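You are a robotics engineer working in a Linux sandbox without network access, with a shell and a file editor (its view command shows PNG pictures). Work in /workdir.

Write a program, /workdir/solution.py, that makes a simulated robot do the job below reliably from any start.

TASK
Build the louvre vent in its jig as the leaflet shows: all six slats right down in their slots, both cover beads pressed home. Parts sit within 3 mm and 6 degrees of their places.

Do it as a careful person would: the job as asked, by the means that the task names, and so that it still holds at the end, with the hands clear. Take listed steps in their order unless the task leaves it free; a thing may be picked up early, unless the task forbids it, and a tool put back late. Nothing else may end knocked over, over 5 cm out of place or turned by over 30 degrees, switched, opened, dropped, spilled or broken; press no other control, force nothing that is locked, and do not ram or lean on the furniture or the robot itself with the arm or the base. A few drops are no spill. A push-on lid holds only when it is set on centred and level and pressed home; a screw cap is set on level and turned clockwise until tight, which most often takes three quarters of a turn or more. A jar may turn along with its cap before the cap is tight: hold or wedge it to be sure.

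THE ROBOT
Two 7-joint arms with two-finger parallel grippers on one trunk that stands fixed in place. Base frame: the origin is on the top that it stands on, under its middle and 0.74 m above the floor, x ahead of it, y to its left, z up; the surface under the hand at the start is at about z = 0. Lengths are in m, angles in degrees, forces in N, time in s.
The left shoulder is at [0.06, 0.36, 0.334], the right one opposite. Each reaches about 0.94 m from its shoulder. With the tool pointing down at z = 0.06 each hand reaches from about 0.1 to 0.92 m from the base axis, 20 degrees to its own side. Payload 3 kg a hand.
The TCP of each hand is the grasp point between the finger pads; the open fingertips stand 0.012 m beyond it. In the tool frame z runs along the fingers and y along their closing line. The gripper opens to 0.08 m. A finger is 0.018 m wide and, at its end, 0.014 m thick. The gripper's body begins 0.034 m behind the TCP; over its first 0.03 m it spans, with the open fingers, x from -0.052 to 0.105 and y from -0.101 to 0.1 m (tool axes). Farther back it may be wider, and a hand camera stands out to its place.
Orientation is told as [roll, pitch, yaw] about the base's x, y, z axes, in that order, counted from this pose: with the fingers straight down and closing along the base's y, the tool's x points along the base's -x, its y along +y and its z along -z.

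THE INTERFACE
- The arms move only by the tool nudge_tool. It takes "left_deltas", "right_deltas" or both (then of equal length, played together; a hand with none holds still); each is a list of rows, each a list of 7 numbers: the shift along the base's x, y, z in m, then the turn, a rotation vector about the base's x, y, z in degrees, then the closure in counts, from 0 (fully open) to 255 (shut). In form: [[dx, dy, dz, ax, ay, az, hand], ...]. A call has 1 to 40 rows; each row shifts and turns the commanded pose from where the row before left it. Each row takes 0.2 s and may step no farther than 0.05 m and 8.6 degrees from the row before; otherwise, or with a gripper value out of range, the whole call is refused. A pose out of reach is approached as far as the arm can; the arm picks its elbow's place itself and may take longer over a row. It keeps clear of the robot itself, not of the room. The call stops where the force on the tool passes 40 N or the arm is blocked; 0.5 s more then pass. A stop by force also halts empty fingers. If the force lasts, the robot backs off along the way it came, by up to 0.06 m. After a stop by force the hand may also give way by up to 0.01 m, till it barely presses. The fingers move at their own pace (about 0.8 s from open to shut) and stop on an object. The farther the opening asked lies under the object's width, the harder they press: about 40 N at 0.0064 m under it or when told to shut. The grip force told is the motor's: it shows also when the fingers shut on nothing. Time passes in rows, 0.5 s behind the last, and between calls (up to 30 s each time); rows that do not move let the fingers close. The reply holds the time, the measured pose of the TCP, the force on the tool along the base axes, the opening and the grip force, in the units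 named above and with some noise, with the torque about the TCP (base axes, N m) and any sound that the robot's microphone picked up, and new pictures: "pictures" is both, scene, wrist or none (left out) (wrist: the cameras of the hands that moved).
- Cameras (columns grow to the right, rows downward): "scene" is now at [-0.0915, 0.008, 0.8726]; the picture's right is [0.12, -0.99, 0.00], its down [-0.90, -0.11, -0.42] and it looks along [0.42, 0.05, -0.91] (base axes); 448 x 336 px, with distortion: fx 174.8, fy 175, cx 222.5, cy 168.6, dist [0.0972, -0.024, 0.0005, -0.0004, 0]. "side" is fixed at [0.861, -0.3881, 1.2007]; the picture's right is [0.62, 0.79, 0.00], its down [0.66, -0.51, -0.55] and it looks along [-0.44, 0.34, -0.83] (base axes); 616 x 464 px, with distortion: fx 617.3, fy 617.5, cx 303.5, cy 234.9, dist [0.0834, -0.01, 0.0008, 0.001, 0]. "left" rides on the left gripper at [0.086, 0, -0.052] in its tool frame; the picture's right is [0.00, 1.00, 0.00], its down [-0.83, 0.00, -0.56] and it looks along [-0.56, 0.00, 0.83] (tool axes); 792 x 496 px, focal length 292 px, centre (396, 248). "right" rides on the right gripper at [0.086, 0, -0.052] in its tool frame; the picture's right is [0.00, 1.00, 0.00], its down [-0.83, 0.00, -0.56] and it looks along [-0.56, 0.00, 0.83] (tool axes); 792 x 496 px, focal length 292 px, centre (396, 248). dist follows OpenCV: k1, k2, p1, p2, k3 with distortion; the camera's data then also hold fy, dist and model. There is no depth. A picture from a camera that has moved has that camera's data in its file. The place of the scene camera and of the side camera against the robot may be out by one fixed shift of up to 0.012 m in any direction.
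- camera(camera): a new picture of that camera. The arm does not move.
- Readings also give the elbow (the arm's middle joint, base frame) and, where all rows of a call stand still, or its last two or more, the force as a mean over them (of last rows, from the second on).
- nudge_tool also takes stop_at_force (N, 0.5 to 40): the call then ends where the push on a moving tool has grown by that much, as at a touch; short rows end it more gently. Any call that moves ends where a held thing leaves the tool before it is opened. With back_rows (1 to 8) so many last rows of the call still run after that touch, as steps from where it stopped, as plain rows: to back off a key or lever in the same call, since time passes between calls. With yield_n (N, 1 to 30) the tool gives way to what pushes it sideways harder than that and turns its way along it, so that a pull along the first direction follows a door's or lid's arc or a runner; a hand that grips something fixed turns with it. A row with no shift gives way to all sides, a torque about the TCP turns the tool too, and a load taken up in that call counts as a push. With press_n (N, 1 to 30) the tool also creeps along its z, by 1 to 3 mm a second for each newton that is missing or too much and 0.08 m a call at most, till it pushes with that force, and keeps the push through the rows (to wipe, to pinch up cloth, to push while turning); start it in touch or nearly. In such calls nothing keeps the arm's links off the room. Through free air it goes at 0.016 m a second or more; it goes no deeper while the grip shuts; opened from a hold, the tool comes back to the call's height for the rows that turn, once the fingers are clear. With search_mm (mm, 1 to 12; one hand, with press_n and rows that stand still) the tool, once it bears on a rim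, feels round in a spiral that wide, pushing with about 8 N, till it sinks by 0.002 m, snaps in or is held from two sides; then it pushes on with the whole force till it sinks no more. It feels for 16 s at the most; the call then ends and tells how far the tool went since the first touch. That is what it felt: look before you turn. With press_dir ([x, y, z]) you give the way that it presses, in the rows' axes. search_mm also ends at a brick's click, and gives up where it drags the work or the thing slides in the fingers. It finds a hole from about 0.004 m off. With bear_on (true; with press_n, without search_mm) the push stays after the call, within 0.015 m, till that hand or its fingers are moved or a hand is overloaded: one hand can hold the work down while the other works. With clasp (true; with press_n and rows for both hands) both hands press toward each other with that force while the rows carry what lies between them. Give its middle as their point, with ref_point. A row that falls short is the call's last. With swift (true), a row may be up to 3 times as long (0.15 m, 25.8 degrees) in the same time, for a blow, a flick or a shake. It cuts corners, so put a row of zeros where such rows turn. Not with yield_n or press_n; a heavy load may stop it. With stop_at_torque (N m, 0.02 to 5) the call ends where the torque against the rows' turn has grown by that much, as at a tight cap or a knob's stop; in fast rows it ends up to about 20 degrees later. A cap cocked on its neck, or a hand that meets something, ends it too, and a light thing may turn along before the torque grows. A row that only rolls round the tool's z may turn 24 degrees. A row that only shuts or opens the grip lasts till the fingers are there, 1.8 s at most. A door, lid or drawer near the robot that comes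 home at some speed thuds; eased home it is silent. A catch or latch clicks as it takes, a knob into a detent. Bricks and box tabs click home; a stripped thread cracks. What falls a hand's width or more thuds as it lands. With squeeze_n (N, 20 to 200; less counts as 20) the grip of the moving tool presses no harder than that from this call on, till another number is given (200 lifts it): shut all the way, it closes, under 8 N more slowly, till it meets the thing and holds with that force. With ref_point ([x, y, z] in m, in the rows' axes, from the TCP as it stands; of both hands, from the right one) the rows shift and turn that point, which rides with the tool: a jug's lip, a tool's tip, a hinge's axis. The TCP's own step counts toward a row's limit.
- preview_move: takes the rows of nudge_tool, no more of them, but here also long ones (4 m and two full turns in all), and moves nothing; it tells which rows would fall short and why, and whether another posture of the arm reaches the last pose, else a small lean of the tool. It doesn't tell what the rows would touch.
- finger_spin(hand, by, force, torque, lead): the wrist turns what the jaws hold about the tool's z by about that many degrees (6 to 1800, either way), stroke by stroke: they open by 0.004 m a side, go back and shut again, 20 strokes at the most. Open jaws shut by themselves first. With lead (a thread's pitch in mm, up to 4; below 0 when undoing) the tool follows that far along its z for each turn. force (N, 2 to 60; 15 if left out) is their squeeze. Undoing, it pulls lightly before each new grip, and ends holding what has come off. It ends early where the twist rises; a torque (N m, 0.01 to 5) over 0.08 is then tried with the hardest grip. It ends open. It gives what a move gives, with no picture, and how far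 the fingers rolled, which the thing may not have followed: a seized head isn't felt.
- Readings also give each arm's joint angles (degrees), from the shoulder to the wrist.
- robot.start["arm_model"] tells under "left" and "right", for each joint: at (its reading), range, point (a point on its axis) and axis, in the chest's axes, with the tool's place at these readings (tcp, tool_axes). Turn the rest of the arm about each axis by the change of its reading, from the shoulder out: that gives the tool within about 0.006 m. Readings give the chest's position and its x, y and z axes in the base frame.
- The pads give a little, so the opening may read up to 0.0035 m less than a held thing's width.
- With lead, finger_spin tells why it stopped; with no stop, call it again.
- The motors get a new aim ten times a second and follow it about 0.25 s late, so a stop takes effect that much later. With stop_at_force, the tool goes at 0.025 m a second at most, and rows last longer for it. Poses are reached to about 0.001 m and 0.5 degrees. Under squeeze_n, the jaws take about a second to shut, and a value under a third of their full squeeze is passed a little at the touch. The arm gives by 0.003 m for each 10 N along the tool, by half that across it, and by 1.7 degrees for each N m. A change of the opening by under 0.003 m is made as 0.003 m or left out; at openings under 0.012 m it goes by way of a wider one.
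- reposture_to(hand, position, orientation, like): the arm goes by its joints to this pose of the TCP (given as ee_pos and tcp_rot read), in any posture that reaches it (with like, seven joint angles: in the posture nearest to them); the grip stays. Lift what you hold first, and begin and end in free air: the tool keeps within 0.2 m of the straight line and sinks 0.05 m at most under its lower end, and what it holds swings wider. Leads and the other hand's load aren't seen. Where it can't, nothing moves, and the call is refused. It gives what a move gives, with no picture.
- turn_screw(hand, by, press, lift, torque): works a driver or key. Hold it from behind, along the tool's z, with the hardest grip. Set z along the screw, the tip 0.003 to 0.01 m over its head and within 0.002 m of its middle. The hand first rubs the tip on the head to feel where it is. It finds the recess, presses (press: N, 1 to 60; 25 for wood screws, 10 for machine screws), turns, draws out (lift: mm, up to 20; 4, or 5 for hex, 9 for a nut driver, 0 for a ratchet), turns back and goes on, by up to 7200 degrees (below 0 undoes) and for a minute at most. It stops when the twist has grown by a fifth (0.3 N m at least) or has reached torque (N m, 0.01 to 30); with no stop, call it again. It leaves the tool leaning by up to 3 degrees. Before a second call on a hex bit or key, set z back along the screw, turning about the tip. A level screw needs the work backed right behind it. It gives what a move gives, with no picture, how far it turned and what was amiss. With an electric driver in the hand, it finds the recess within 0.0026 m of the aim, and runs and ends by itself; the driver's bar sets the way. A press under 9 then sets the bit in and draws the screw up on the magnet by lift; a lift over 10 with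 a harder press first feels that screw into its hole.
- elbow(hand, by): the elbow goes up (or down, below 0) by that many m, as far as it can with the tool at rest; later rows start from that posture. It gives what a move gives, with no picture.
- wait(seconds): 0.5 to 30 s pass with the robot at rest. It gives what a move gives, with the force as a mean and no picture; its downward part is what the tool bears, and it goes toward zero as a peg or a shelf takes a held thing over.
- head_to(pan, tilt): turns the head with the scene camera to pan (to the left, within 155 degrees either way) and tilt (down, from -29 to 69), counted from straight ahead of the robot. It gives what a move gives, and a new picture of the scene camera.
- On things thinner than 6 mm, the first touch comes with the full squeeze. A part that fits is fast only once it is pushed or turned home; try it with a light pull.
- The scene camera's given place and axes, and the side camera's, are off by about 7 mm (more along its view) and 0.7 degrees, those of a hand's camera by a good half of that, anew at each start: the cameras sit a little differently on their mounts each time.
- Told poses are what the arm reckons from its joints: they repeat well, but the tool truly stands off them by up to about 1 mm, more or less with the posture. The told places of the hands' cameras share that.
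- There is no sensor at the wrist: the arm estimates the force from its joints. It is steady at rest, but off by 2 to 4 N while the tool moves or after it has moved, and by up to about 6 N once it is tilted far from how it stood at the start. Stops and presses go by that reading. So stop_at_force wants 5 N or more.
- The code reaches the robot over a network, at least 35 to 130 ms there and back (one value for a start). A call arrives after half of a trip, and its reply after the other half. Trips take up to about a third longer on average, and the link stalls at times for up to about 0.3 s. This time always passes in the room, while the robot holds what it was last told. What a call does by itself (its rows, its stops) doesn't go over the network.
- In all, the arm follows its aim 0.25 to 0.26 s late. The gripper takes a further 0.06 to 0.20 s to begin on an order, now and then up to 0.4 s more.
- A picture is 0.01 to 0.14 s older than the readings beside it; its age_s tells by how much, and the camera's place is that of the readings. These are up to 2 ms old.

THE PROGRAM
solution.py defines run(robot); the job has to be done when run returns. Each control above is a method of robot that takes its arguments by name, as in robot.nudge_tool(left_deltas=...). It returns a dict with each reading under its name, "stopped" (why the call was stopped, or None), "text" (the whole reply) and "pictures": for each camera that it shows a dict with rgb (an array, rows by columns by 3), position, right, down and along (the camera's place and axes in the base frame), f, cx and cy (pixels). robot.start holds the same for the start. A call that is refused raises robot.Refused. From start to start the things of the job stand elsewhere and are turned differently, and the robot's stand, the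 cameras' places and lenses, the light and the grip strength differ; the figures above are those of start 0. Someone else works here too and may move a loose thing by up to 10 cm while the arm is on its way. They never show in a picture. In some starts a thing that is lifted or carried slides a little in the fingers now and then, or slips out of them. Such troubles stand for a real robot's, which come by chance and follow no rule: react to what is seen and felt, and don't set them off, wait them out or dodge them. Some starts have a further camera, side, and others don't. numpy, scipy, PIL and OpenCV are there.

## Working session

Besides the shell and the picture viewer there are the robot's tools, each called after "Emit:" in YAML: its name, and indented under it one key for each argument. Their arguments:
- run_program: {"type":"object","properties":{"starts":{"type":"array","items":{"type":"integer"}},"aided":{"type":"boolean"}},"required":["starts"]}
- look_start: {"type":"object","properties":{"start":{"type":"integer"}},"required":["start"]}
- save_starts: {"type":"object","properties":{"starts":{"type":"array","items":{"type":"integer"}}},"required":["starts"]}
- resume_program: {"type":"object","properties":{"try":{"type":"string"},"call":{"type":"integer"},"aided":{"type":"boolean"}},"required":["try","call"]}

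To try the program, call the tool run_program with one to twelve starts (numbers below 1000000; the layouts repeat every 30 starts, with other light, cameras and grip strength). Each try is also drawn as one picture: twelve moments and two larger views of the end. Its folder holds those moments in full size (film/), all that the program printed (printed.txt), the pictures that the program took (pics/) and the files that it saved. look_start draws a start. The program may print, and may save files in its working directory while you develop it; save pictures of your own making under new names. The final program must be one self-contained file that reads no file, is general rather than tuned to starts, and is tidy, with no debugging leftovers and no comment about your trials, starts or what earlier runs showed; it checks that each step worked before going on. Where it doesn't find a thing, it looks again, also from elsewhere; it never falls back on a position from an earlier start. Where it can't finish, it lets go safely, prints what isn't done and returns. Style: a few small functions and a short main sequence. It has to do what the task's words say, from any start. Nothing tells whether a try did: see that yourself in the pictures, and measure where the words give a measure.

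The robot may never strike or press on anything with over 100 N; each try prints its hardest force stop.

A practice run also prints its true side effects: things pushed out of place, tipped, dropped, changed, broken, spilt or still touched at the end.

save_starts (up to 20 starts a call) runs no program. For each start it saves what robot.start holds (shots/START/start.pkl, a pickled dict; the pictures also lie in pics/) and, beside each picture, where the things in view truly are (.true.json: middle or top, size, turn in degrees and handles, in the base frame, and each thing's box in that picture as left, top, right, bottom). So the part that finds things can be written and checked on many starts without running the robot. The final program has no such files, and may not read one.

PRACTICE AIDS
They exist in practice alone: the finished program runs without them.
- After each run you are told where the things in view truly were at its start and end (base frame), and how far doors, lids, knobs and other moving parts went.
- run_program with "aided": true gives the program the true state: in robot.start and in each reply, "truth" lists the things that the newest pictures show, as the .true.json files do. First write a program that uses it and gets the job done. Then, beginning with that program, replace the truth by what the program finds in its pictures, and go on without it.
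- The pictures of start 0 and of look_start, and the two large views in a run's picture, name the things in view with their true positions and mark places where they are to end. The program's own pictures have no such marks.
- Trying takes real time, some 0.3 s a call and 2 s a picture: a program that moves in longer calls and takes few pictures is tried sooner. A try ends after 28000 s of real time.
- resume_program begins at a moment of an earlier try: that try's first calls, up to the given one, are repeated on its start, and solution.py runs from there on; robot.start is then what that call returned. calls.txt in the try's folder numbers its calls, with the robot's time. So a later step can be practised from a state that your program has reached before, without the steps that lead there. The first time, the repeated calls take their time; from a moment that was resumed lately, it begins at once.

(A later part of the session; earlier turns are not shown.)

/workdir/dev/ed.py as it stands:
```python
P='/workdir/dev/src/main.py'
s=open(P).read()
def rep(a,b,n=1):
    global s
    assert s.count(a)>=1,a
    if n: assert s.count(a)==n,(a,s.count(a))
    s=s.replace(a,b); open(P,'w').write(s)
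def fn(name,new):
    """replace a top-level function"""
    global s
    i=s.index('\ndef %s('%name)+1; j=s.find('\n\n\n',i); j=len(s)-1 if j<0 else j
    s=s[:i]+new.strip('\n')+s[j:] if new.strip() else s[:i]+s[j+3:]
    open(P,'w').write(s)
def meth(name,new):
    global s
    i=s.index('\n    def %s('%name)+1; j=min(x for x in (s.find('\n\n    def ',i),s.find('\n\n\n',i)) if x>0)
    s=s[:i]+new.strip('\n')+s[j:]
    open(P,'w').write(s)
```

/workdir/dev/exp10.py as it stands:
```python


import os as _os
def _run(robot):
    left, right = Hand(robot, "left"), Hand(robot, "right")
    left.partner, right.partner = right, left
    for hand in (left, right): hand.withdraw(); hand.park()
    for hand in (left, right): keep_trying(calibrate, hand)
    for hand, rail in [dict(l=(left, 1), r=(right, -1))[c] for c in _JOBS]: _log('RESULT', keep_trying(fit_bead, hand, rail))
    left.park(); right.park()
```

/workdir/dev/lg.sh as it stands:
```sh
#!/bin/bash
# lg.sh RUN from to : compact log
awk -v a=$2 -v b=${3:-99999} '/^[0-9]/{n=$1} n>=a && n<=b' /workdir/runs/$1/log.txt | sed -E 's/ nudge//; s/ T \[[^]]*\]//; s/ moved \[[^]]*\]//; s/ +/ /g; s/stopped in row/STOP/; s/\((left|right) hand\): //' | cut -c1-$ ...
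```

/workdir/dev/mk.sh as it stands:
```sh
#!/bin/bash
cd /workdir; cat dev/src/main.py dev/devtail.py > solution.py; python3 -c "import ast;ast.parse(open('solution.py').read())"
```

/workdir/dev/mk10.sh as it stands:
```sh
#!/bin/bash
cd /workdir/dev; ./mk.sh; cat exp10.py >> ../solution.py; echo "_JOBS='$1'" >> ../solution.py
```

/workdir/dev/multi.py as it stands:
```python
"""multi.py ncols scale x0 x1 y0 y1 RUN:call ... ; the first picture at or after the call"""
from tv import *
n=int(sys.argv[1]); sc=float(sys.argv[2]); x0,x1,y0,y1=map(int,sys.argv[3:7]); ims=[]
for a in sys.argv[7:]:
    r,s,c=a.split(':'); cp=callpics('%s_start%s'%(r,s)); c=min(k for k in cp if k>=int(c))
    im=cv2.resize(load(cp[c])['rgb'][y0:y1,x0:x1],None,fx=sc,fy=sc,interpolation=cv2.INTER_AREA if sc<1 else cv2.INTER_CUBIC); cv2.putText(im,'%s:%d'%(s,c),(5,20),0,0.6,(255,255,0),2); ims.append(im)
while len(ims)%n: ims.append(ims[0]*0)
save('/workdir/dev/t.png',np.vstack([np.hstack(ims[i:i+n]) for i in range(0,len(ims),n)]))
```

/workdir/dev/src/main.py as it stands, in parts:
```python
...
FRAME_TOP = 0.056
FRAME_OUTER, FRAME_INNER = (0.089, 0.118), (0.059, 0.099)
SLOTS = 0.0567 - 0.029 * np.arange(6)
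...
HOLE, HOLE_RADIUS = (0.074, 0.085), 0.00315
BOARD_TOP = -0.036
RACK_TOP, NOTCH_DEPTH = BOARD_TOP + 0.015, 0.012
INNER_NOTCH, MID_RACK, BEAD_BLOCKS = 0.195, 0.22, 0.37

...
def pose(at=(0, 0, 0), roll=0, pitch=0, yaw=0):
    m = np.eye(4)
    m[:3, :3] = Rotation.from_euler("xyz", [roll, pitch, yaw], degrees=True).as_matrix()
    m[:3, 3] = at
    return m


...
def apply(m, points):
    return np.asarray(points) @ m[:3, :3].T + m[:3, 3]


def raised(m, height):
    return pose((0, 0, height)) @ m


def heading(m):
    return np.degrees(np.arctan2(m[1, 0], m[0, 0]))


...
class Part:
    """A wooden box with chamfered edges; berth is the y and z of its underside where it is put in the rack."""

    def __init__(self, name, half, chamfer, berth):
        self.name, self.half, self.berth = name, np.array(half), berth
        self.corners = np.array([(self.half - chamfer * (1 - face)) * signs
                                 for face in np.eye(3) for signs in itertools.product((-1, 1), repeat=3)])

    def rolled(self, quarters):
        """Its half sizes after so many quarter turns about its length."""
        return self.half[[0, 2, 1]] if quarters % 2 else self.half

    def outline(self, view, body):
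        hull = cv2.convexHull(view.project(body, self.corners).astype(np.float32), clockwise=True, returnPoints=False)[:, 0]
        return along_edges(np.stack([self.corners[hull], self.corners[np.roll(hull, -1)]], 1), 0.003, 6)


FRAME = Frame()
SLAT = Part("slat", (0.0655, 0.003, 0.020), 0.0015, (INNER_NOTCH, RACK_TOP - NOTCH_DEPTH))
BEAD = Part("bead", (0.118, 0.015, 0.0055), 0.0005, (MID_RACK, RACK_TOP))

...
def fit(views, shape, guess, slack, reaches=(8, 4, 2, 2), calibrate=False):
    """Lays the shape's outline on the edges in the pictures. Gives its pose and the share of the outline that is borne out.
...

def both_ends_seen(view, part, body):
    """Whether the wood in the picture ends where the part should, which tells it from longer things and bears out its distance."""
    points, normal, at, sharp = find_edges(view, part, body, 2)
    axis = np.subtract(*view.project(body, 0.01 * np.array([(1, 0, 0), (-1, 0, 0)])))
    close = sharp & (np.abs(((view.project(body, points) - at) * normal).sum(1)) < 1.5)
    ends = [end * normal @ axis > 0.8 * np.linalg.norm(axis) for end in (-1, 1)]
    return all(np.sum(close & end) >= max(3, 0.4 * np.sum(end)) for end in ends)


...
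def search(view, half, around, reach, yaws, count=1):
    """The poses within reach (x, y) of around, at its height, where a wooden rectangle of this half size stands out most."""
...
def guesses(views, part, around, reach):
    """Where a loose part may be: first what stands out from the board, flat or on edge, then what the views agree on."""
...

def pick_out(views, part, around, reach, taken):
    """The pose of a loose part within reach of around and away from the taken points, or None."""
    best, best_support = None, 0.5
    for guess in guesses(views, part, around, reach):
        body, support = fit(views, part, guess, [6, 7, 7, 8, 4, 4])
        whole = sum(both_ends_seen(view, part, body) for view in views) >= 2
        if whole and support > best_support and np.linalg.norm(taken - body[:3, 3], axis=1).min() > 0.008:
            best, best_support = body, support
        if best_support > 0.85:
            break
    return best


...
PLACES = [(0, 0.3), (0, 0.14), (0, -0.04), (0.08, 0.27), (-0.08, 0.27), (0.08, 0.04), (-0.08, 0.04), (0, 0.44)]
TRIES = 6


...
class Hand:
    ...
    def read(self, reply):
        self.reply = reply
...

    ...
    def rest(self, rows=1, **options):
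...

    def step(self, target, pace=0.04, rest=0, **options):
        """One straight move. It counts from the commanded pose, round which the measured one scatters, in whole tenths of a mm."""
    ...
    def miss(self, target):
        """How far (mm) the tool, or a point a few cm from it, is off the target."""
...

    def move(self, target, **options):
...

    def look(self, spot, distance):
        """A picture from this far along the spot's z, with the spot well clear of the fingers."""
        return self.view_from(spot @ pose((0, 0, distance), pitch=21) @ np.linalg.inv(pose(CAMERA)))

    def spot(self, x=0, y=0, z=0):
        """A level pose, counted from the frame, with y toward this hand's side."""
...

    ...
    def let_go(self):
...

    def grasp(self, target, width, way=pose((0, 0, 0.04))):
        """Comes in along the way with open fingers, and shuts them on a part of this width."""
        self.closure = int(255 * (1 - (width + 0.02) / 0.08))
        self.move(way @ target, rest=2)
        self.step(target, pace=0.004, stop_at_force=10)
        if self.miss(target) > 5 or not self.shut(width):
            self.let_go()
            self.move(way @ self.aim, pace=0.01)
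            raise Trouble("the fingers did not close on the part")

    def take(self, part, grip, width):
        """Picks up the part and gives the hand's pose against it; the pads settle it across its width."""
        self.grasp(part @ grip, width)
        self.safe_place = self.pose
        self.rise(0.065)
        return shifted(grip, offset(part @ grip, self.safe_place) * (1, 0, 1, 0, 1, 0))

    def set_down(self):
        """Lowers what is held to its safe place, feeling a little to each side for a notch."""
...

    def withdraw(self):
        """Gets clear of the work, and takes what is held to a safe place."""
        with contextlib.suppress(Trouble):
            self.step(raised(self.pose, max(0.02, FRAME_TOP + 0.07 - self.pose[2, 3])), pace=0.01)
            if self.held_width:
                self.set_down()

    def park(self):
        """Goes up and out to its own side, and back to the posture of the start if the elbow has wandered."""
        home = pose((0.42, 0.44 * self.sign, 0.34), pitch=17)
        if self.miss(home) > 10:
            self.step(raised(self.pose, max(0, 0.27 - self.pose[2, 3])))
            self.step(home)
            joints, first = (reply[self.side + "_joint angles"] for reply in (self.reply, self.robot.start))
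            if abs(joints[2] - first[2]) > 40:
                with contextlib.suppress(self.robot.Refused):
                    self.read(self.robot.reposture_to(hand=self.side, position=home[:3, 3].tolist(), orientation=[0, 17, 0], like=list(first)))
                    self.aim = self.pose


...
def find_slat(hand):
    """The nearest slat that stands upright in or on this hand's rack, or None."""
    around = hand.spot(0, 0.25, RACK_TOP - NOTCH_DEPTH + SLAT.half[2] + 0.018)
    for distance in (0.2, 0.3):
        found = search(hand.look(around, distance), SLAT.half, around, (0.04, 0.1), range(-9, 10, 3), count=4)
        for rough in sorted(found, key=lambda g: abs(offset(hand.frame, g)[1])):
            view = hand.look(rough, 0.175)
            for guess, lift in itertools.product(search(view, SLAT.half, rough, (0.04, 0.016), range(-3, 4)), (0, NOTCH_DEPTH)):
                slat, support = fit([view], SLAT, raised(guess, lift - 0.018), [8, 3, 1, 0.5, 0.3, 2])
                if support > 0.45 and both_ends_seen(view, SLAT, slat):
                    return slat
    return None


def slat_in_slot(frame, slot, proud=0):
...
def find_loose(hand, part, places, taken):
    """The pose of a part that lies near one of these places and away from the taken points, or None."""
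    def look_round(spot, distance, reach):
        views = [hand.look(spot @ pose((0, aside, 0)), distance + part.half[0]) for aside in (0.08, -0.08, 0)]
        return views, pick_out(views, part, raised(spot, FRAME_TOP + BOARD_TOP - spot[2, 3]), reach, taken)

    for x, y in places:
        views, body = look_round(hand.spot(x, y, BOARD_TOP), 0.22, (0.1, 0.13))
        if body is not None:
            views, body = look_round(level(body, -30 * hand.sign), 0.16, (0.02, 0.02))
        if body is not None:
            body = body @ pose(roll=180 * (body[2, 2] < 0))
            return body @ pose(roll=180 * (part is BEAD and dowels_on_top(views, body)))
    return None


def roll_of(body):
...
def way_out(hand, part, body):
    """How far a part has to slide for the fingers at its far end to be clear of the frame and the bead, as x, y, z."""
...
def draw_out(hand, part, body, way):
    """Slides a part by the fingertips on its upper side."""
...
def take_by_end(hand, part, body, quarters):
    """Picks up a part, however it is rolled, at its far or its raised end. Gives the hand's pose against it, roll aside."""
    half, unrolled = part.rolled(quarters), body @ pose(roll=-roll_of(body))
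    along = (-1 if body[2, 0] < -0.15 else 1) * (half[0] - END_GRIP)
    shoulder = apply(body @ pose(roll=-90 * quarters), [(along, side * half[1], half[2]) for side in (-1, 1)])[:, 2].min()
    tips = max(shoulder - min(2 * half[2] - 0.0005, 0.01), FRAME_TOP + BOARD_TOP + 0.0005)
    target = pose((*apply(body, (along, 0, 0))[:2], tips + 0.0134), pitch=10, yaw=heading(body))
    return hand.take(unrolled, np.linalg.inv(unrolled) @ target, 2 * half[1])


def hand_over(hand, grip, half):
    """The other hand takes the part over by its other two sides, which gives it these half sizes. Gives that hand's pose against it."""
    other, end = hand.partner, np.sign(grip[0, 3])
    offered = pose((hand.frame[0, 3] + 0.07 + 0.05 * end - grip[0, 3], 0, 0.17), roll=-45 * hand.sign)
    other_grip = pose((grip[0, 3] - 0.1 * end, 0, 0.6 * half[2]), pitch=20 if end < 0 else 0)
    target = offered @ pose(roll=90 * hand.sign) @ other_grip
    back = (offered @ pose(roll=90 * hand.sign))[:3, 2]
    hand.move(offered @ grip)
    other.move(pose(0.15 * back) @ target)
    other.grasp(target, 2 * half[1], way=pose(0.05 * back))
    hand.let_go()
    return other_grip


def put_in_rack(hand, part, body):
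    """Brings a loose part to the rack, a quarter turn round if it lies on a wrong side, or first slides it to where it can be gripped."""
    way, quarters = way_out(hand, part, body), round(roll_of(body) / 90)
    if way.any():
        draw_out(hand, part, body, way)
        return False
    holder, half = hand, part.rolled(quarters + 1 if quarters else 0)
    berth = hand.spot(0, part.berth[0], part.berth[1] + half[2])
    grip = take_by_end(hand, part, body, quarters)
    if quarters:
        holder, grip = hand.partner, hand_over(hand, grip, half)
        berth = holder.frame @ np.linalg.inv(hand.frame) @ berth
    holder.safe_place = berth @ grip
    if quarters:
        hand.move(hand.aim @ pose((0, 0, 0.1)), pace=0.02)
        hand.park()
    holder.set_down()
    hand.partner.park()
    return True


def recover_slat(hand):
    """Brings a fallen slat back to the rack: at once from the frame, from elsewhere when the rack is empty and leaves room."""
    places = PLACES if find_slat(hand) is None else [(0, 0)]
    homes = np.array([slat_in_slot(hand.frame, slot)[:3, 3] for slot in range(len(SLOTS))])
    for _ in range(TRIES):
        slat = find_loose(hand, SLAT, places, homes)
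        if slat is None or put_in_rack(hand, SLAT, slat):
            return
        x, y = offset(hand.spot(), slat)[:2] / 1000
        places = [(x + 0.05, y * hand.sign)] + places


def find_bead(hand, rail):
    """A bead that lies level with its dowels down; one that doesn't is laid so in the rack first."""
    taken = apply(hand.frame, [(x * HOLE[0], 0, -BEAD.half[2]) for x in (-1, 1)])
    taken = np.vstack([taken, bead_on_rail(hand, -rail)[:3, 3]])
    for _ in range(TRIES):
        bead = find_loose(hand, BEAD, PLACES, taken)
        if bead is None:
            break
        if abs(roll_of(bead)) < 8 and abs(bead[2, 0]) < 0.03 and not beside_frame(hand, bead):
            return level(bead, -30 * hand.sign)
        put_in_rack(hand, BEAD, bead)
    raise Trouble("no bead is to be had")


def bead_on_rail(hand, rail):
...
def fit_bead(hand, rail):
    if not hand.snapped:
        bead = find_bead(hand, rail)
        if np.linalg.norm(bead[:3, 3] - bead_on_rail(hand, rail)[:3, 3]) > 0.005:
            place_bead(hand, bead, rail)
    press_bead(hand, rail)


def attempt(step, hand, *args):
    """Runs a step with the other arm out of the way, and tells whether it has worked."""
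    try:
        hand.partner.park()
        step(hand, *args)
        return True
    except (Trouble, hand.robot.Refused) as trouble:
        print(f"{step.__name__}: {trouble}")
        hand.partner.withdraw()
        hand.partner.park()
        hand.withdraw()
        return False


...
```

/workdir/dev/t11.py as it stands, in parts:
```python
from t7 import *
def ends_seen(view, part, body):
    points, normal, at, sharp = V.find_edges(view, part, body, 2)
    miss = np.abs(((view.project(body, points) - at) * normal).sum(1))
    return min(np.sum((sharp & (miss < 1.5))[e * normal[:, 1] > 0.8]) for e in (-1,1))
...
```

```bash
cd /workdir/dev; python3 - <<'EOF'
from ed import *
rep('INNER_NOTCH, MID_RACK, BEAD_BLOCKS = 0.195, 0.22, 0.37','INNER_NOTCH, BEAD_BLOCKS = 0.195, 0.37')
rep('berth is the y and z of its underside where it is put in the rack','berth is where the middle of its underside is put in the rack')
rep('(INNER_NOTCH, RACK_TOP - NOTCH_DEPTH))','(0, INNER_NOTCH, RACK_TOP - NOTCH_DEPTH))')
rep('(MID_RACK, RACK_TOP))','(0.015, INNER_NOTCH + 0.03, RACK_TOP))')
rep('''TRIES = 6
''','''ELBOW_UP = [0, -22, 0, 137, 0, 81, 0]
TRIES = 6
''')
meth('shut','''
    def shut(self, width=0, settle=0):
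        """Shuts the fingers, gives what is between them so many rows to settle, and tells whether it has this width."""
        self.closure = 255
        self.rest()
        if settle:
            self.rest(settle)
        self.held_width = width if width and 0.85 * width - 0.003 < self.opening < width + 0.004 else 0
        return self.held_width > 0
''')
rep('def grasp(self, target, width, way=pose((0, 0, 0.04))):','def grasp(self, target, width, settle=0, way=pose((0, 0, 0.04))):')
rep('not self.shut(width):\n            self.let_go()','not self.shut(width, settle):\n            self.let_go()')
rep('def take(self, part, grip, width):','def take(self, part, grip, width, settle=0):')
rep('self.grasp(part @ grip, width)','self.grasp(part @ grip, width, settle)')
meth('park','''
    def park(self):
        """Goes up and out to its own side, and straightens the arm if the elbow has wandered."""
        home = pose((0.42, 0.44 * self.sign, 0.34), pitch=17)
        if self.miss(home) > 10:
            self.step(raised(self.pose, max(0, 0.27 - self.pose[2, 3])))
            self.step(home)
            if abs(self.reply[self.side + "_joint angles"][2]) > 25:
                with contextlib.suppress(self.robot.Refused):
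                    self.read(self.robot.reposture_to(hand=self.side, position=home[:3, 3].tolist(), orientation=[0, 17, 0], like=ELBOW_UP))
                    self.aim = self.pose
''')
rep('''    def look_round(spot, distance, reach):
        views = [hand.look(spot @ pose((0, aside, 0)), distance + part.half[0]) for aside in (0.08, -0.08, 0)]
''','''    def look_round(spot, margin, reach):
        views = [hand.look(spot @ pose((0, aside, 0)), 2.2 * (part.half[0] + margin)) for aside in (0.08, -0.08, 0)]
''')
rep('BOARD_TOP), 0.22, (0.1, 0.13))','BOARD_TOP), 0.06, (0.1, 0.13))')
rep('hand.sign), 0.16, (0.02, 0.02))','hand.sign), 0.015, (0.02, 0.02))')
rep('np.linalg.inv(unrolled) @ target, 2 * half[1])','np.linalg.inv(unrolled) @ target, 2 * half[1], settle=15)')
fn('hand_over','''
def hand_over(hand, grip, half, berth):
    """The other hand takes the part over by its other two sides, so that it has these half sizes, and sets it down."""
    other, end = hand.partner, np.sign(grip[0, 3])
    offered = pose((hand.frame[0, 3] + 0.07 + 0.05 * end - grip[0, 3], 0, 0.17), roll=-45 * hand.sign)
    turned, other_grip = offered @ pose(roll=90 * hand.sign), pose((grip[0, 3] - 0.1 * end, 0, 0.6 * half[2]), pitch=20 if end < 0 else 0)
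    hand.move(offered @ grip)
    other.move(turned @ pose((0, 0, 0.15)) @ other_grip)
    other.grasp(turned @ other_grip, 2 * half[1], way=pose(0.05 * turned[:3, 2]))
    other.safe_place = other.spot(berth[0], -berth[1], berth[2] + half[2]) @ other_grip
    hand.let_go()
    hand.move(hand.aim @ pose((0, 0, 0.1)), pace=0.02)
    hand.park()
    other.set_down()
    other.park()
''')
fn('put_in_rack','''
def put_in_rack(hand, part, body):
    """Brings a loose part to the rack. One that lies flat on a wrong side is stood on edge, a bead on edge is let tip over."""
    quarters = round(roll_of(body) / 90)
    half, grip = part.rolled(quarters), take_by_end(hand, part, body, quarters)
    if quarters and half[1] > half[2]:
        hand_over(hand, grip, part.rolled(quarters + 1), part.berth)
    else:
        hand.safe_place = hand.spot(*part.berth) @ pose((0, 0, half[2]), roll=-30 * quarters) @ grip
        hand.set_down()


def retrieve(hand, part, body):
    """Puts a loose part in the rack, or only slides it to where it can be gripped; tells whether it is in the rack."""
    way = way_out(hand, part, body)
    if way.any():
        draw_out(hand, part, body, way)
    else:
        put_in_rack(hand, part, body)
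    return not way.any()
''')
rep('if slat is None or put_in_rack(hand, SLAT, slat):','if slat is None or retrieve(hand, SLAT, slat):')
rep('        put_in_rack(hand, BEAD, bead)','        retrieve(hand, BEAD, bead)')
EOF
./mk10.sh l
```

```text
(no output)
```

Emit:
resume_program:
  try: "026_start153"
  call: 143
  aided: true

```text
start 153: the program ran to its end; ended at 2366 s after 242 calls; force stops 0; side effects: none; picture: runs/030_start153/film.png
truly, at the start (base frame, m): louvre slat middle [0.36, 0.265, 0.043], turned -90.0 degrees; louvre slat middle [0.36, 0.315, 0.043], turned -90.0 degrees; louvre slat middle [0.36, 0.365, 0.043], turned -90.0 degrees; louvre slat middle [0.36, -0.125, 0.043], turned -90.0 degrees; louvre slat middle [0.36, -0.175, 0.043], turned -90.0 degrees; louvre slat middle [0.36, -0.225, 0.043], turned -90.0 degrees; cover bead middle [0.36, -0.3, 0.033], turned 0.0 degrees; cover bead middle [0.36, 0.44, 0.033], turned 0.0 degrees; louvre vent leaflet middle [0.643, 0.039, 0.133], turned -91.0 degrees; louvre frame middle [0.36, 0.07, 0.038], turned -90.0 degrees; louvre vent kit board middle [0.36, 0.07, 0.018], turned -90.0 degrees
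truly, at the end (base frame, m): louvre slat middle [0.36, 0.144, 0.039], turned -90.0 degrees; louvre slat middle [0.36, 0.115, 0.039], turned -90.0 degrees; louvre slat middle [0.36, 0.086, 0.039], turned -90.0 degrees; louvre slat middle [0.36, 0.057, 0.039], turned -90.0 degrees; louvre slat middle [0.36, 0.028, 0.039], turned -90.0 degrees; louvre slat middle [0.36, -0.001, 0.039], turned -90.0 degrees; cover bead middle [0.36, -0.3, 0.033], turned 0.0 degrees; cover bead middle [0.406, 0.3, 0.05], turned 0.0 degrees; blue buffing cloth middle [0.351, 0.605, 0.018], its own corners [[0.242, 0.576, 0.001], [0.35, 0.602, 0.001], [0.471, 0.672, 0.001], [0.374, 0.541, 0.001]], 26% lying open
c74 fit_bead: no bead is to be had
c108 fit_bead: no bead is to be had
c139 fit_bead: no bead is to be had
c167 fit_bead: no bead is to be had
c201 fit_bead: no bead is to be had
c235 fit_bead: no bead is to be had
```

```bash
cd /workdir/dev; cat > br.sh <<'E'
#!/bin/bash
# br.sh RUN from to : brief log without looks
cd /workdir/dev; r=$1; [ "$r" = last ] && r=$(ls ../runs | tail -1)
W=175 ./lg.sh $r $2 $3 | grep -v "fit \|search\|pictu\|survey" | sed -E 's/ t[0-9]+ n[0-9]+//; s/ F \[[^]]*\]//' | cut -c1-${C:-125}
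E
chmod +x br.sh; ./br.sh last 22
```

```text
22 r g0 [ 420.1 -439.7 340.2] [0.1, 17.0, -0.2] op79.8 [-14 -21 3 137 -2 81 -11] 
 LOOSE bead (array([ 2., 332., -24.]), array([-148., -0., 0.]))
29 l g95 [468.4 403.2 74.1] [0.1, 9.9, 0.5] op50.7 [ -5 12 -1 147 -2 30 -4] 
30 l g95 stop_ [468.1 403.1 34.3] [0.1, 9.9, 0.5] op50.7 [ -5 20 -1 146 -2 24 -4] 
31 l g255 [468.1 403.1 34.2] [0.1, 9.9, 0.5] op30.6 [ -5 20 -1 146 -2 24 -4] 
32 l g255 [468.1 403.1 34.2] [0.1, 9.9, 0.5] op30.6 [ -5 20 -1 146 -2 24 -4] 
33 l g255 [468. 403.2 99.6] [0.1, 9.8, 0.5] op30.6 [ -5 8 -1 148 -2 34 -4] 
34 l g255 [481.3 1.8 170.6] [-45.4, 7.4, -7.5] op30.6 [ 6 16 26 130 65 41 -27] 
35 r g0 [ 381.2 -112.2 281.6] [44.7, -0.1, 0.2] op79.8 [ 17 -27 10 159 68 48 -23] 
36 r g156 [379.9 -42.3 211.6] [44.7, 0.0, -0.2] op31.2 [ 24 -9 16 153 87 35 -35] 
37 r g156 stop_ [381. -6.5 176.7] [44.7, -0.1, -0.2] op31.2 [ 26 1 19 148 96 30 -42] 
38 r g255 [380.9 -7.1 176.8] [44.8, 0.1, 0.1] op10.5 [ 26 1 19 148 95 30 -42] 
39 l g109 [480.4 1.1 171.1] [-45.4, 7.0, -7.6] op45.6 [ 6 16 26 131 66 41 -28] 
40 l g109 [498.6 70.8 241.2] [-45.4, 6.9, -7.5] op45.6 [ 1 4 22 133 59 54 -24] 
41 l g109 [498.5 70.5 270.4] [-45.4, 6.9, -7.5] op45.6 [ 0 1 22 132 58 57 -20] 
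42 l g109 [419.5 440.3 339.6] [-0.2, 16.9, 0.0] op45.6 [-21 -22 9 138 0 80 -13] 
43 r g255 [381. 295.1 124.8] [0.2, 0.1, 0.1] op10.5 [69 46 -6 81 6 53 61] 
44 r g255 [380.9 294.9 79.2] [0.3, 0.2, 0.1] op10.5 [68 50 -6 80 6 49 60] 
45 r g255 stop_ [381.7 295.3 61.5] [0.1, 0.0, 0.2] op10.5 [68 52 -6 79 6 48 61] STOP 11 TOUCH
46 r g173 [381.6 294.8 61.5] [0.1, 0.0, 0.2] op25.5 [68 52 -6 80 6 48 61] 
47 r g173 [381.3 294.8 126.2] [0.1, 0.0, 0.2] op25.5 [68 46 -6 81 5 53 61] 
48 r g173 [381.3 294.6 231.5] [0.1, 0.0, 0.2] op25.5 [68 38 -6 78 4 64 62] right hand out of reach, approached as far as the 
49 r g173 [ 419.4 -440.1 340.1] [-0.1, 17.0, -0.2] op25.5 [ 34 -28 -40 137 -18 84 5] 
50 r repos g0 hand,posit,orien,like [ 420.1 -439.9 339.8] [0.1, 16.9, -0.1] op25.5 [ -4 -21 -6 137 -5 81 -8] 
 LOOSE bead None
## fit_bead: no bead is to be had
75 r g173 [ 419.8 -440.1 360.2] [0.1, 16.8, -0.1] op25.5 [ -4 -22 -6 135 -5 84 -8] 
76 r g173 [ 419.8 -440.1 359.9] [0.1, 16.9, -0.1] op25.5 [ -4 -22 -6 135 -5 84 -8] 
77 r g173 [ 420. -440.2 340. ] [0.1, 17.0, 0.2] op25.5 [ -4 -21 -6 137 -5 81 -8] 
78 l g109 [421.5 511.2 353.2] [0.1, 21.1, 0.1] op45.6 [-26 -16 6 130 -6 85 -19] 
 LOOSE bead None
## fit_bead: no bead is to be had
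109 r g173 [ 419.5 -439.9 359.9] [0.1, 17.0, 0.4] op25.5 [ -4 -22 -6 135 -5 84 -8] 
110 r g173 [ 419.6 -440. 359.8] [0.1, 17.1, 0.4] op25.5 [ -4 -22 -6 135 -5 84 -8] 
111 r g173 [ 420.1 -440.1 339.7] [0.1, 17.1, 0.4] op25.5 [ -4 -21 -6 137 -5 81 -8] 
112 l g109 [420.9 510.6 353.1] [0.0, 21.0, 0.1] op45.6 [-41 -17 20 130 -2 85 -22] 
 LOOSE bead None
## fit_bead: no bead is to be had
140 r g173 [ 419.4 -439.9 359.6] [0.1, 17.0, 0.4] op25.5 [ -4 -22 -6 135 -5 84 -8] 
141 r g173 [ 419.4 -439.9 359.6] [0.1, 17.1, 0.4] op25.5 [ -4 -22 -6 135 -5 84 -8] 
142 r g173 [ 420. -440.3 340.6] [0.1, 17.0, -0.1] op25.5 [ -4 -21 -6 137 -5 81 -8] 
143 l g109 [421.3 510.5 353.3] [-0.1, 21.2, 0.1] op45.6 [-52 -18 30 130 0 85 -25] 
 LOOSE bead None
## fit_bead: no bead is to be had
168 r g173 [ 419.8 -440.1 361.3] [0.1, 16.9, -0.1] op25.5 [ -4 -22 -6 135 -5 84 -8] 
169 r g173 [ 419.8 -440.2 361. ] [0.1, 17.0, -0.1] op25.5 [ -4 -22 -6 135 -5 84 -8] 
170 r g173 [ 420.2 -440.1 340. ] [0.1, 17.0, -0.1] op25.5 [ -4 -21 -6 137 -5 81 -8] 
171 l g109 [420.9 511.1 353.8] [0.1, 20.8, 0.2] op45.6 [-54 -19 31 130 1 85 -25] 
 LOOSE bead None
## fit_bead: no bead is to be had
202 r g173 [ 420. -440.1 360. ] [0.1, 17.0, -0.1] op25.5 [ -4 -22 -6 135 -5 84 -8] 
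203 r g173 [ 420. -440.1 359.7] [0.1, 17.0, -0.1] op25.5 [ -4 -22 -6 135 -5 84 -8] 
204 r g173 [ 420.1 -440.3 340.6] [0.1, 17.0, -0.1] op25.5 [ -4 -21 -6 137 -5 81 -8] 
205 l g109 [420.9 510.9 353.3] [-0.1, 20.9, 0.2] op45.6 [-119 47 116 127 -36 101 15] 
 LOOSE bead None
## fit_bead: no bead is to be had
236 r g173 [ 420.5 -440.9 360.9] [-0.3, 17.2, -0.2] op25.5 [ -4 -22 -6 135 -5 84 -8] 
237 r g173 [ 420.5 -440.6 360.9] [-0.3, 17.3, -0.2] op25.5 [ -4 -22 -6 135 -5 84 -8] 
238 r g173 [ 420.2 -439.8 339.7] [-0.3, 17.3, -0.2] op25.5 [ -4 -21 -6 137 -5 81 -8] 
239 l g109 [421.2 511.2 353.3] [0.1, 20.9, 0.1] op45.6 [-122 43 117 127 -34 99 12] 
RESULT False
240 l g109 [421.2 511.1 353.1] [0.1, 21.0, 0.1] op45.6 [-122 43 117 127 -34 99 12] 
241 l g109 [419.6 440.2 339.7] [-0.1, 17.1, 0.1] op45.6 [-121 45 122 135 -32 92 20] 
242 l repos g0 hand,posit,orien,like [420.3 439.5 339.7] [-0.1, 17.1, 0.0] op45.6 [ -5 -21 -6 137 -5 81 -8] 
```

```bash
cd /workdir/dev; W=200 ./lg.sh 030_start153 50 74 | grep "fit \|search\|survey" | head -30; python3 multi.py 2 1 100 700 0 400 030:153:53 030:153:62 030:153:33 030:153:28
```

```text
 search 53 []
 search 53 [[407.0, 296.0], [409.0, 380.0]]
 fit bead [51, 52, 53] sup 0.88 at [407.8 294.7 49.9] [89.1 0.2 0.3] ERR [ 1.8 -0.8 -0.1] true yaw 0.0 tilt 90 
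 fit bead [51, 52, 53] sup 0.37 at [411.2 386.8 37. ] [86. 1.9 86.7] ERR [ 0.8 87. -13.4] true yaw 0.0 tilt 90 
 survey [51, 52, 53] []
 search 56 []
 search 56 [[405.0, 296.0]]
 fit bead [54, 55, 56] sup 0.88 at [407.4 295.4 49.7] [91.1 -0.3 0.2] ERR [ 1.3 -0.1 -0.2] true yaw 0.0 tilt 90 
 survey [54, 55, 56] [[288.0, 85.0, 56.0], [362.0, 109.0, 44.0], [441.0, 81.0, 24.0], [390.0, 179.0, 68.0]]
 fit bead [54, 55, 56] sup 0.71 at [286.1 78.2 50.7] [-24.4 -1.4 89.9] ERR [-118. -221.7 -3.4] true yaw 0.0 tilt 90 
 fit bead [54, 55, 56] sup 0.17 at [359.3 112. 41.2] [60.2 2.9 38.2] ERR [ -49.2 -185. -11. ] true yaw 0.0 tilt 90 
 fit bead [54, 55, 56] sup 0.83 at [440.4 74.7 31.1] [ -2. -0.9 -90. ] ERR [ 34.3 -225.4 -23.4] true yaw 0.0 tilt 90 
 fit bead [54, 55, 56] sup 0.45 at [395.7 178. 67.7] [-67.1 0.1 0.2] ERR [ -10.3 -126.1 16. ] true yaw 0.0 tilt 90 
 search 59 [[438.0, 70.0], [284.0, 70.0]]
 fit bead [57, 58, 59] sup 0.91 at [435.1 70.9 51.7] [ 4. -0.3 -89.9] ERR [ 29.4 -229.1 -2.8] true yaw 0.0 tilt 90 
 fit bead [57, 58, 59] sup 0.86 at [286.7 70.5 51.6] [ 3.6 0.3 90.2] ERR [-119.5 -229.5 -2.9] true yaw 0.0 tilt 90 
 search 59 [[290.0, 69.0], [434.0, 69.0]]
 fit bead [57, 58, 59] sup 0.45 at [293.6 70.4 42.4] [ 83.9 -0.4 -89.7] ERR [-107.9 -229.6 -8. ] true yaw 0.0 tilt 90 
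 fit bead [57, 58, 59] sup 0.47 at [428.5 70.9 42.2] [83.8 0.2 90.2] ERR [ 18. -229.1 -8.3] true yaw 0.0 tilt 90 
 survey [57, 58, 59] [[287.0, 66.0, 56.0], [435.0, 67.0, 56.0], [323.0, 55.0, 48.0], [366.0, 54.0, 56.0]]
 fit bead [57, 58, 59] sup 0.86 at [286.8 70.5 51.7] [ -3.4 -0.3 -89.8] ERR [-119.5 -229.5 -2.8] true yaw 0.0 tilt 90 
 fit bead [57, 58, 59] sup 0.87 at [435.7 71. 51.2] [ 9.9 -0. -89.8] ERR [ 30.4 -229. -3.2] true yaw 0.0 tilt 90 
 fit bead [57, 58, 59] sup 0.08 at [322.9 53.6 38.4] [-2.5 -3.5 91.8] ERR [ -82.9 -246.2 -16.1] true yaw 0.0 tilt 90 
 fit bead [57, 58, 59] sup 0.16 at [365. 59.6 51.5] [62.6 2.5 36.9] ERR [ -43.4 -237.2 -0.6] true yaw 0.0 tilt 90 
 search 62 []
 search 62 [[407.0, 296.0], [414.0, 375.0]]
 fit bead [60, 61, 62] sup 0.81 at [407.4 294.7 49.6] [90.2 -0.2 0.3] ERR [ 1.3 -0.8 -0.4] true yaw 0.0 tilt 90 
 fit bead [60, 61, 62] sup 0.35 at [414.1 371.7 43.9] [91.5 1.5 88. ] ERR [ 3.6 71.9 -6. ] true yaw 0.0 tilt 90 
 survey [60, 61, 62] []
 search 65 []
```

View /workdir/dev/t.png

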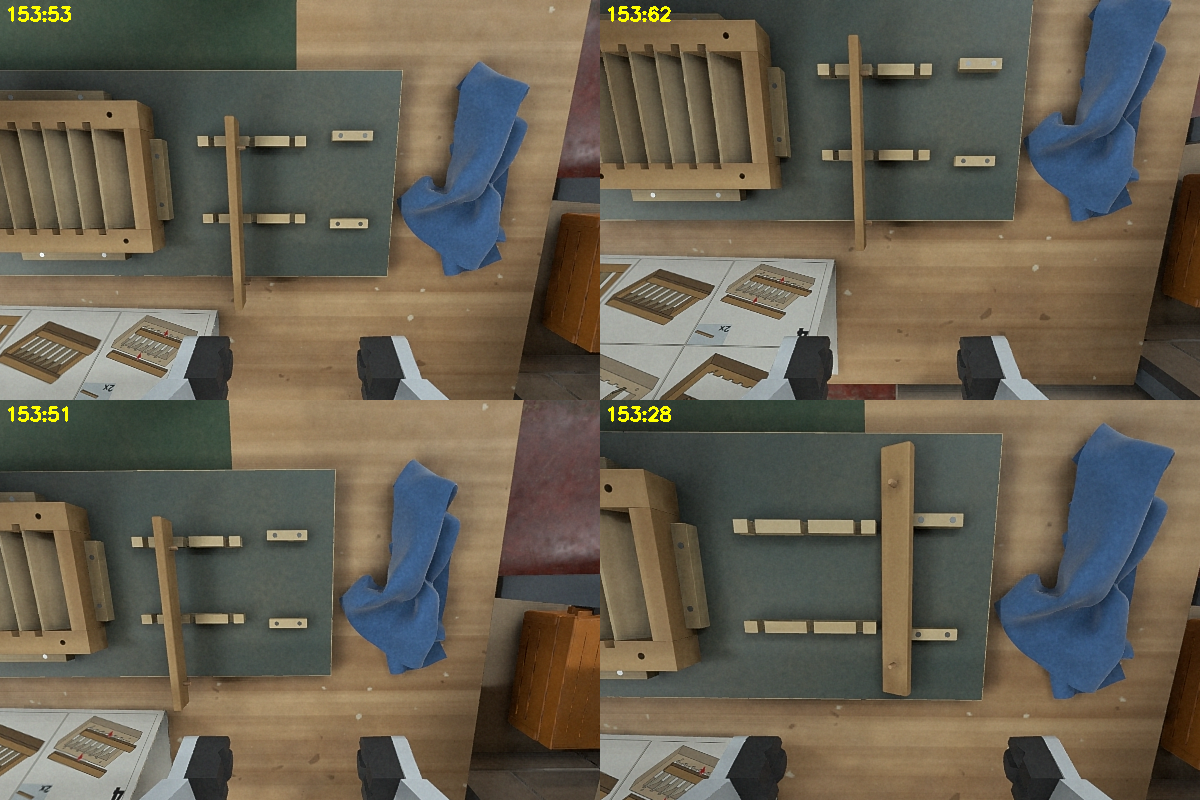

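```bash
cd /workdir/dev; python3 - <<'EOF'
from ed import *
rep('''def both_ends_seen(view, part, body):
    """Whether the wood in the picture ends where the part should, which tells it from longer things and bears out its distance."""''',
'''def ends_seen(view, part, body):
    """For each end of the part, whether the wood in the picture ends there; that tells it from longer things."""''')
rep('return all(np.sum(close & end) >= max(3, 0.4 * np.sum(end)) for end in ends)','return [np.sum(close & end) >= max(3, 0.4 * np.sum(end)) for end in ends]')
rep('both_ends_seen(view, SLAT, slat)','all(ends_seen(view, SLAT, slat))')
rep('BOARD_TOP = -0.036\n','BOARD_TOP, BOARD_EDGE = -0.036, 0.1325\n')
fn('pick_out','''
def can_lie(views, part, body, frame):
    """Whether the pose is clear of the board and the frame's wood, and the views bear out the ends that are over the board."""
    local = np.linalg.inv(frame) @ body
    middle = np.abs(local[:2, 3])
    in_frame = local[2, 3] < 0 and all(middle < FRAME_OUTER) and any(middle > FRAME_INNER)
    in_board = apply(local, part.corners)[:, 2].min() < BOARD_TOP - 0.006
    seen = np.sum([ends_seen(view, part, body) for view in views], 0) >= 2
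    beyond = np.abs(apply(local, [(end * part.half[0], 0, 0) for end in (-1, 1)])[:, 0]) > BOARD_EDGE - 0.012
    return any(seen) and all(seen | beyond) and not in_frame and not in_board


def pick_out(views, part, around, reach, frame, taken):
    """The pose of a loose part within reach of around and away from the taken poses, or None."""
    best, best_support = None, 0.5
    for guess in guesses(views, part, around, reach):
        body, support = fit(views, part, guess, [6, 7, 7, 8, 4, 4])
        if support > best_support and can_lie(views, part, body, frame) and all(distance(body, t) > 0.008 for t in taken):
            best, best_support = body, support
        if best_support > 0.8:
            break
    return best
''')
rep('''def heading(m):''','''def distance(a, b):
    return np.linalg.norm(a[:3, 3] - b[:3, 3])


def heading(m):''')
rep('''    def look(self, spot, distance):''','''    def look(self, spot, height):''')
rep('spot @ pose((0, 0, distance), pitch=21)','spot @ pose((0, 0, height), pitch=21)')
rep('''    for distance in (0.2, 0.3):
        found = search(hand.look(around, distance)''','''    for height in (0.2, 0.3):
        found = search(hand.look(around, height)''')
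rep('and away from the taken points, or None."""\n    def look_round','and away from the taken poses, or None."""\n    def look_round')
rep('- spot[2, 3]), reach, taken)','- spot[2, 3]), reach, hand.spot(), taken)')
rep('homes = np.array([slat_in_slot(hand.frame, slot)[:3, 3] for slot in range(len(SLOTS))])','homes = [slat_in_slot(hand.frame, slot) for slot in range(len(SLOTS))]')
rep('''    taken = apply(hand.frame, [(x * HOLE[0], 0, -BEAD.half[2]) for x in (-1, 1)])
    taken = np.vstack([taken, bead_on_rail(hand, -rail)[:3, 3]])
''','')
rep('find_loose(hand, BEAD, PLACES, taken)','find_loose(hand, BEAD, PLACES, [bead_on_rail(hand, -rail)])')
rep('np.linalg.norm(bead[:3, 3] - bead_on_rail(hand, rail)[:3, 3]) > 0.005','distance(bead, bead_on_rail(hand, rail)) > 0.005')
meth('withdraw','''
    def withdraw(self):
        """Gets clear of the work, and takes what is held to a safe place."""
        self.step(raised(self.pose, max(0.02, FRAME_TOP + 0.07 - self.pose[2, 3])), pace=0.01)
        if self.held_width:
            self.set_down()
''')
meth('park','''
    def park(self):
        """Goes up and out to its own side, empty if it can, and straightens the arm if the elbow has wandered."""
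        home = pose((0.42, 0.44 * self.sign, 0.34), pitch=17)
        if self.miss(home) < 10 and not self.held_width:
            return
        with contextlib.suppress(Trouble):
            self.withdraw()
        with contextlib.suppress(Trouble, self.robot.Refused):
            self.step(raised(self.pose, max(0, 0.27 - self.pose[2, 3])))
            self.step(home)
            if abs(self.reply[self.side + "_joint angles"][2]) > 25:
                self.read(self.robot.reposture_to(hand=self.side, position=home[:3, 3].tolist(), orientation=[0, 17, 0], like=ELBOW_UP))
                self.aim = self.pose
''')
rep('''        hand.partner.withdraw()
        hand.partner.park()
        hand.withdraw()
''','''        for arm in 2 * sorted((hand, hand.partner), key=lambda h: h.held_width):
            arm.park()
''')
EOF
sed -i 's/for hand in (left, right): hand.withdraw(); hand.park()/for hand in (left, right): hand.park()/' exp10.py
cat >> exp10.py <<'E'
TRIES = 3
E
./mk10.sh l
```

```text
(no output)
```

Emit:
resume_program:
  try: "030_start153"
  call: 50
  aided: true

```text
start 153: the program ran to its end; ended at 356 s after 97 calls; force stops 0; side effects: none; picture: runs/031_start153/film.png
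truly, at the start (base frame, m): louvre slat middle [0.36, 0.265, 0.043], turned -90.0 degrees; louvre slat middle [0.36, 0.315, 0.043], turned -90.0 degrees; louvre slat middle [0.36, 0.365, 0.043], turned -90.0 degrees; louvre slat middle [0.36, -0.125, 0.043], turned -90.0 degrees; louvre slat middle [0.36, -0.175, 0.043], turned -90.0 degrees; louvre slat middle [0.36, -0.225, 0.043], turned -90.0 degrees; cover bead middle [0.36, -0.3, 0.033], turned 0.0 degrees; cover bead middle [0.36, 0.44, 0.033], turned 0.0 degrees; louvre vent leaflet middle [0.643, 0.039, 0.133], turned -91.0 degrees; louvre frame middle [0.36, 0.07, 0.038], turned -90.0 degrees; louvre vent kit board middle [0.36, 0.07, 0.018], turned -90.0 degrees
truly, at the end (base frame, m): louvre slat middle [0.36, 0.144, 0.039], turned -90.0 degrees; louvre slat middle [0.36, 0.115, 0.039], turned -90.0 degrees; louvre slat middle [0.36, 0.365, 0.043], turned -90.0 degrees; louvre slat middle [0.36, -0.125, 0.043], turned -90.0 degrees; louvre slat middle [0.36, -0.175, 0.043], turned -90.0 degrees; louvre slat middle [0.36, -0.225, 0.043], turned -90.0 degrees; cover bead middle [0.36, -0.3, 0.033], turned 0.0 degrees; cover bead middle [0.434, 0.071, 0.057], turned -90.0 degrees; blue buffing cloth middle [0.351, 0.605, 0.018], its own corners [[0.242, 0.576, 0.001], [0.35, 0.602, 0.001], [0.471, 0.672, 0.001], [0.374, 0.541, 0.001]], 26% lying open
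c33 fit_bead: the fingers did not close on the part
c47 fit_bead: the part has slipped
```

```bash
cd /workdir/dev; ./br.sh last 20 | head -70
```

```text
20 r g0 [421.6 11.9 183. ] [29.5, 18.6, 9.7] op80.1 [-12 16 51 132 33 44 7] 
21 r g0 [421.5 12.1 270.8] [29.5, 18.5, 9.6] op80.1 [-16 2 52 129 39 58 8] 
22 r g0 [ 419.5 -440. 339.7] [0.2, 16.9, -0.1] op80.1 [-41 -24 27 137 6 81 -19] 
23 r repos g0 hand,posit,orien,like [ 419.8 -439.9 339.3] [-0.1, 16.9, -0.1] op80.1 [ -5 -21 -6 137 -5 80 -8] 
 LOOSE bead (array([ -0., 370., -20.]), array([-2., -0., -0.]))
30 l g95 [360.3 440.1 88.7] [0.0, 20.0, -0.3] op50.1 [ -5 2 -8 159 -7 39 -7] 
31 l g95 stop_ [360.5 440.2 57.8] [0.1, 20.0, -0.2] op50.1 [ -6 8 -8 158 -7 33 -7] STOP 10 TOUCH
32 l g47 [360.4 440.2 57.8] [0.1, 20.0, -0.3] op65.1 [ -6 8 -8 158 -7 33 -8] 
33 l g47 [360. 440. 97.8] [0.1, 20.0, -0.3] op65.1 [ -5 0 -8 159 -7 41 -7] 
## fit_bead: the fingers did not close on the part
34 l g47 [359.8 439.9 126.1] [0.1, 19.9, -0.3] op65.1 [ -6 -6 -8 159 -8 46 -7] 
35 l g47 [360.1 439.5 270.1] [0.2, 19.8, -0.2] op65.1 [ -6 -26 -7 152 -7 74 -8] 
36 l g47 [420.1 439.5 339.6] [-0.1, 17.2, 0.0] op65.1 [ -4 -21 -6 137 -5 81 -8] 
 LOOSE bead (array([ 19., 401., -22.]), array([-44., 0., -0.]))
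43 l g95 [485.5 471.1 73.9] [0.3, 10.0, -0.2] op50.1 [ -6 16 -7 142 -1 32 -13] 
44 l g95 stop_ [486.5 471.6 34.2] [0.3, 10.0, -0.2] op50.1 [ -7 22 -6 140 0 27 -13] 
45 l g255 [486.2 471.8 34.8] [0.0, 9.7, -0.1] op29.1 [ -7 22 -6 141 0 27 -14] 
46 l g255 [486.2 471.8 34.9] [0.0, 9.6, -0.1] op28.8 [ -7 22 -6 141 0 26 -14] 
47 l g255 [486.6 471.2 99.3] [-0.1, 10.1, -0.2] op11.1 [ -7 12 -7 142 -1 36 -13] 
## fit_bead: the part has slipped
48 l g255 [486.5 471. 190.9] [-0.1, 10.1, -0.2] op11.1 [ -6 -1 -8 141 -3 50 -12] 
49 l g255 [486.9 471.6 100.1] [-0.1, 9.4, -0.2] op11.1 [ -7 12 -7 142 -1 35 -13] 
50 l g255 [486.2 471.8 54.7] [-0.1, 9.5, -0.2] op11.1 [ -7 19 -6 142 0 29 -14] 
51 l g255 stop_ [486.6 471.7 36.6] [-0.1, 9.9, -0.1] op11.1 [ -7 22 -6 141 0 27 -14] 
52 l g171 [486.6 471.7 36.8] [0.0, 9.8, -0.1] op26.1 [ -7 22 -6 141 0 27 -14] 
53 l g171 [486.6 471.8 99.5] [0.0, 9.8, -0.1] op26.1 [ -7 12 -7 142 -1 36 -13] 
54 l g171 [486.6 471.8 101.3] [0.0, 9.8, -0.1] op26.1 [ -6 12 -7 142 -2 36 -13] 
55 l g171 [485.5 471.6 269.4] [0.0, 9.5, -0.1] op26.1 [ -6 -9 -8 137 -4 61 -12] 
56 l g171 [419.7 440.1 339.5] [0.1, 16.6, 0.1] op26.1 [ -5 -22 -5 138 -5 80 -8] 
 LOOSE bead (array([ 19., 401., -22.]), array([-91., 0., -0.]))
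63 l g156 [485.4 471.9 92.3] [0.0, 10.0, -0.3] op30.9 [ -7 13 -7 142 -2 35 -13] 
64 l g156 stop_ [486.4 471.6 52.6] [0.0, 10.0, -0.3] op30.9 [ -8 19 -6 141 -1 29 -13] 
65 l g255 [486.4 471.5 52.7] [0.0, 9.9, -0.3] op10.2 [ -8 19 -6 141 -1 29 -13] 
66 l g255 [486.4 471.6 52.7] [0.0, 9.9, -0.3] op10.2 [ -8 19 -6 141 -1 29 -13] 
67 l g255 [485.9 471.1 117.8] [0.0, 9.9, -0.3] op10.2 [ -7 9 -7 142 -2 38 -12] 
68 l g255 [482.1 286.4 131.2] [30.3, 8.6, 5.1] op10.2 [ 16 11 2 137 -30 57 43] 
69 l g255 [482.4 285.6 86.5] [30.3, 8.6, 5.1] op10.2 [ 16 17 1 136 -33 52 46] 
70 l g255 stop_ [482.3 286.5 66. ] [30.4, 8.7, 5.1] op10.2 [ 16 20 1 136 -34 49 48] 
71 l g174 [482.2 286.2 65. ] [30.4, 8.7, 5.1] op25.2 [ 16 21 1 136 -34 49 48] 
72 l g174 [482.4 286.9 130.2] [30.4, 8.7, 5.1] op25.2 [ 16 11 2 137 -30 56 43] 
 LOOSE bead (array([ 16., 220., -17.]), array([-3., -0., 6.]))
79 l g95 [376.3 290.6 90.9] [0.0, 20.2, 6.4] op50.1 [ 12 3 -1 157 9 40 9] 
80 l g95 stop_ [377. 290. 51.8] [0.0, 20.2, 6.3] op50.1 [ 11 11 0 156 11 34 7] 
81 l g255 [377. 290. 51.9] [0.0, 20.2, 6.3] op29.1 [ 11 11 0 156 11 34 7] 
82 l g255 [376.2 290.2 116.4] [0.1, 20.2, 6.4] op29.1 [ 11 -2 -1 157 8 45 10] 
83 l g255 [361.4 190.1 128.4] [-0.2, 20.1, 0.0] op29.1 [ 19 -2 7 154 12 47 16] 
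85 l g255 [434.4 69.7 87.4] [0.2, 19.9, -90.1] op29.1 [ 30 20 12 132 -27 46 -27] 
86 l g255 stop_ [434. 70.2 75.9] [0.1, 19.9, -90.0] op29.1 [ 30 21 11 132 -28 44 -26] 
88 l g114 [434.1 70.1 76. ] [0.2, 19.9, -90.0] op44.1 [ 30 21 11 132 -28 44 -26] 
89 l g114 [433.5 70. 110.6] [0.1, 19.9, -90.1] op44.1 [ 29 16 13 132 -25 48 -29] 
90 l g255 [433.6 69.9 110.5] [0.2, 19.9, -90.0] op0.0 [ 29 16 13 132 -25 48 -29] 
91 l g255 [434.5 70.8 94.3] [0.2, 10.0, -90.1] op0.0 [ 25 16 13 138 -21 35 -34] 
92 l g255 stop_ [434.4 69.4 80.8] [0.1, 9.7, -90.2] op0.0 [ 25 18 13 137 -22 33 -33] STOP 26 TOUCH heard: snap
93 l g255 [434. 71. 115.1] [0.2, 9.7, -90.2] op0.0 [ 24 13 15 138 -18 37 -36] 
94 l g255 [434.7 68.8 116.3] [-0.2, 10.0, -90.2] op0.0 [ 24 13 15 137 -18 38 -36] 
RESULT True
95 l g255 [434.7 68.2 136.2] [-0.2, 10.1, -90.2] op0.0 [ 24 10 16 137 -16 40 -38] 
96 l g255 [434.3 67.8 270.5] [-0.2, 10.0, -90.0] op0.0 [ 23 -5 17 132 -7 59 -46] 
97 l g255 [419.6 440.1 340.4] [-0.2, 17.1, 0.3] op0.0 [ -6 -21 -5 137 -4 81 -8] 
```

```bash
cd /workdir/dev; sed -n '190,195p' ../runs/030_start153/calls.txt | cut -c1-120; ./mk10.sh l
```

```text
190 439.1 s nudge_tool
191 440.6 s nudge_tool
192 445.1 s nudge_tool
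193 447.1 s reposture_to
194 448.3 s nudge_tool
195 450.4 s nudge_tool
```

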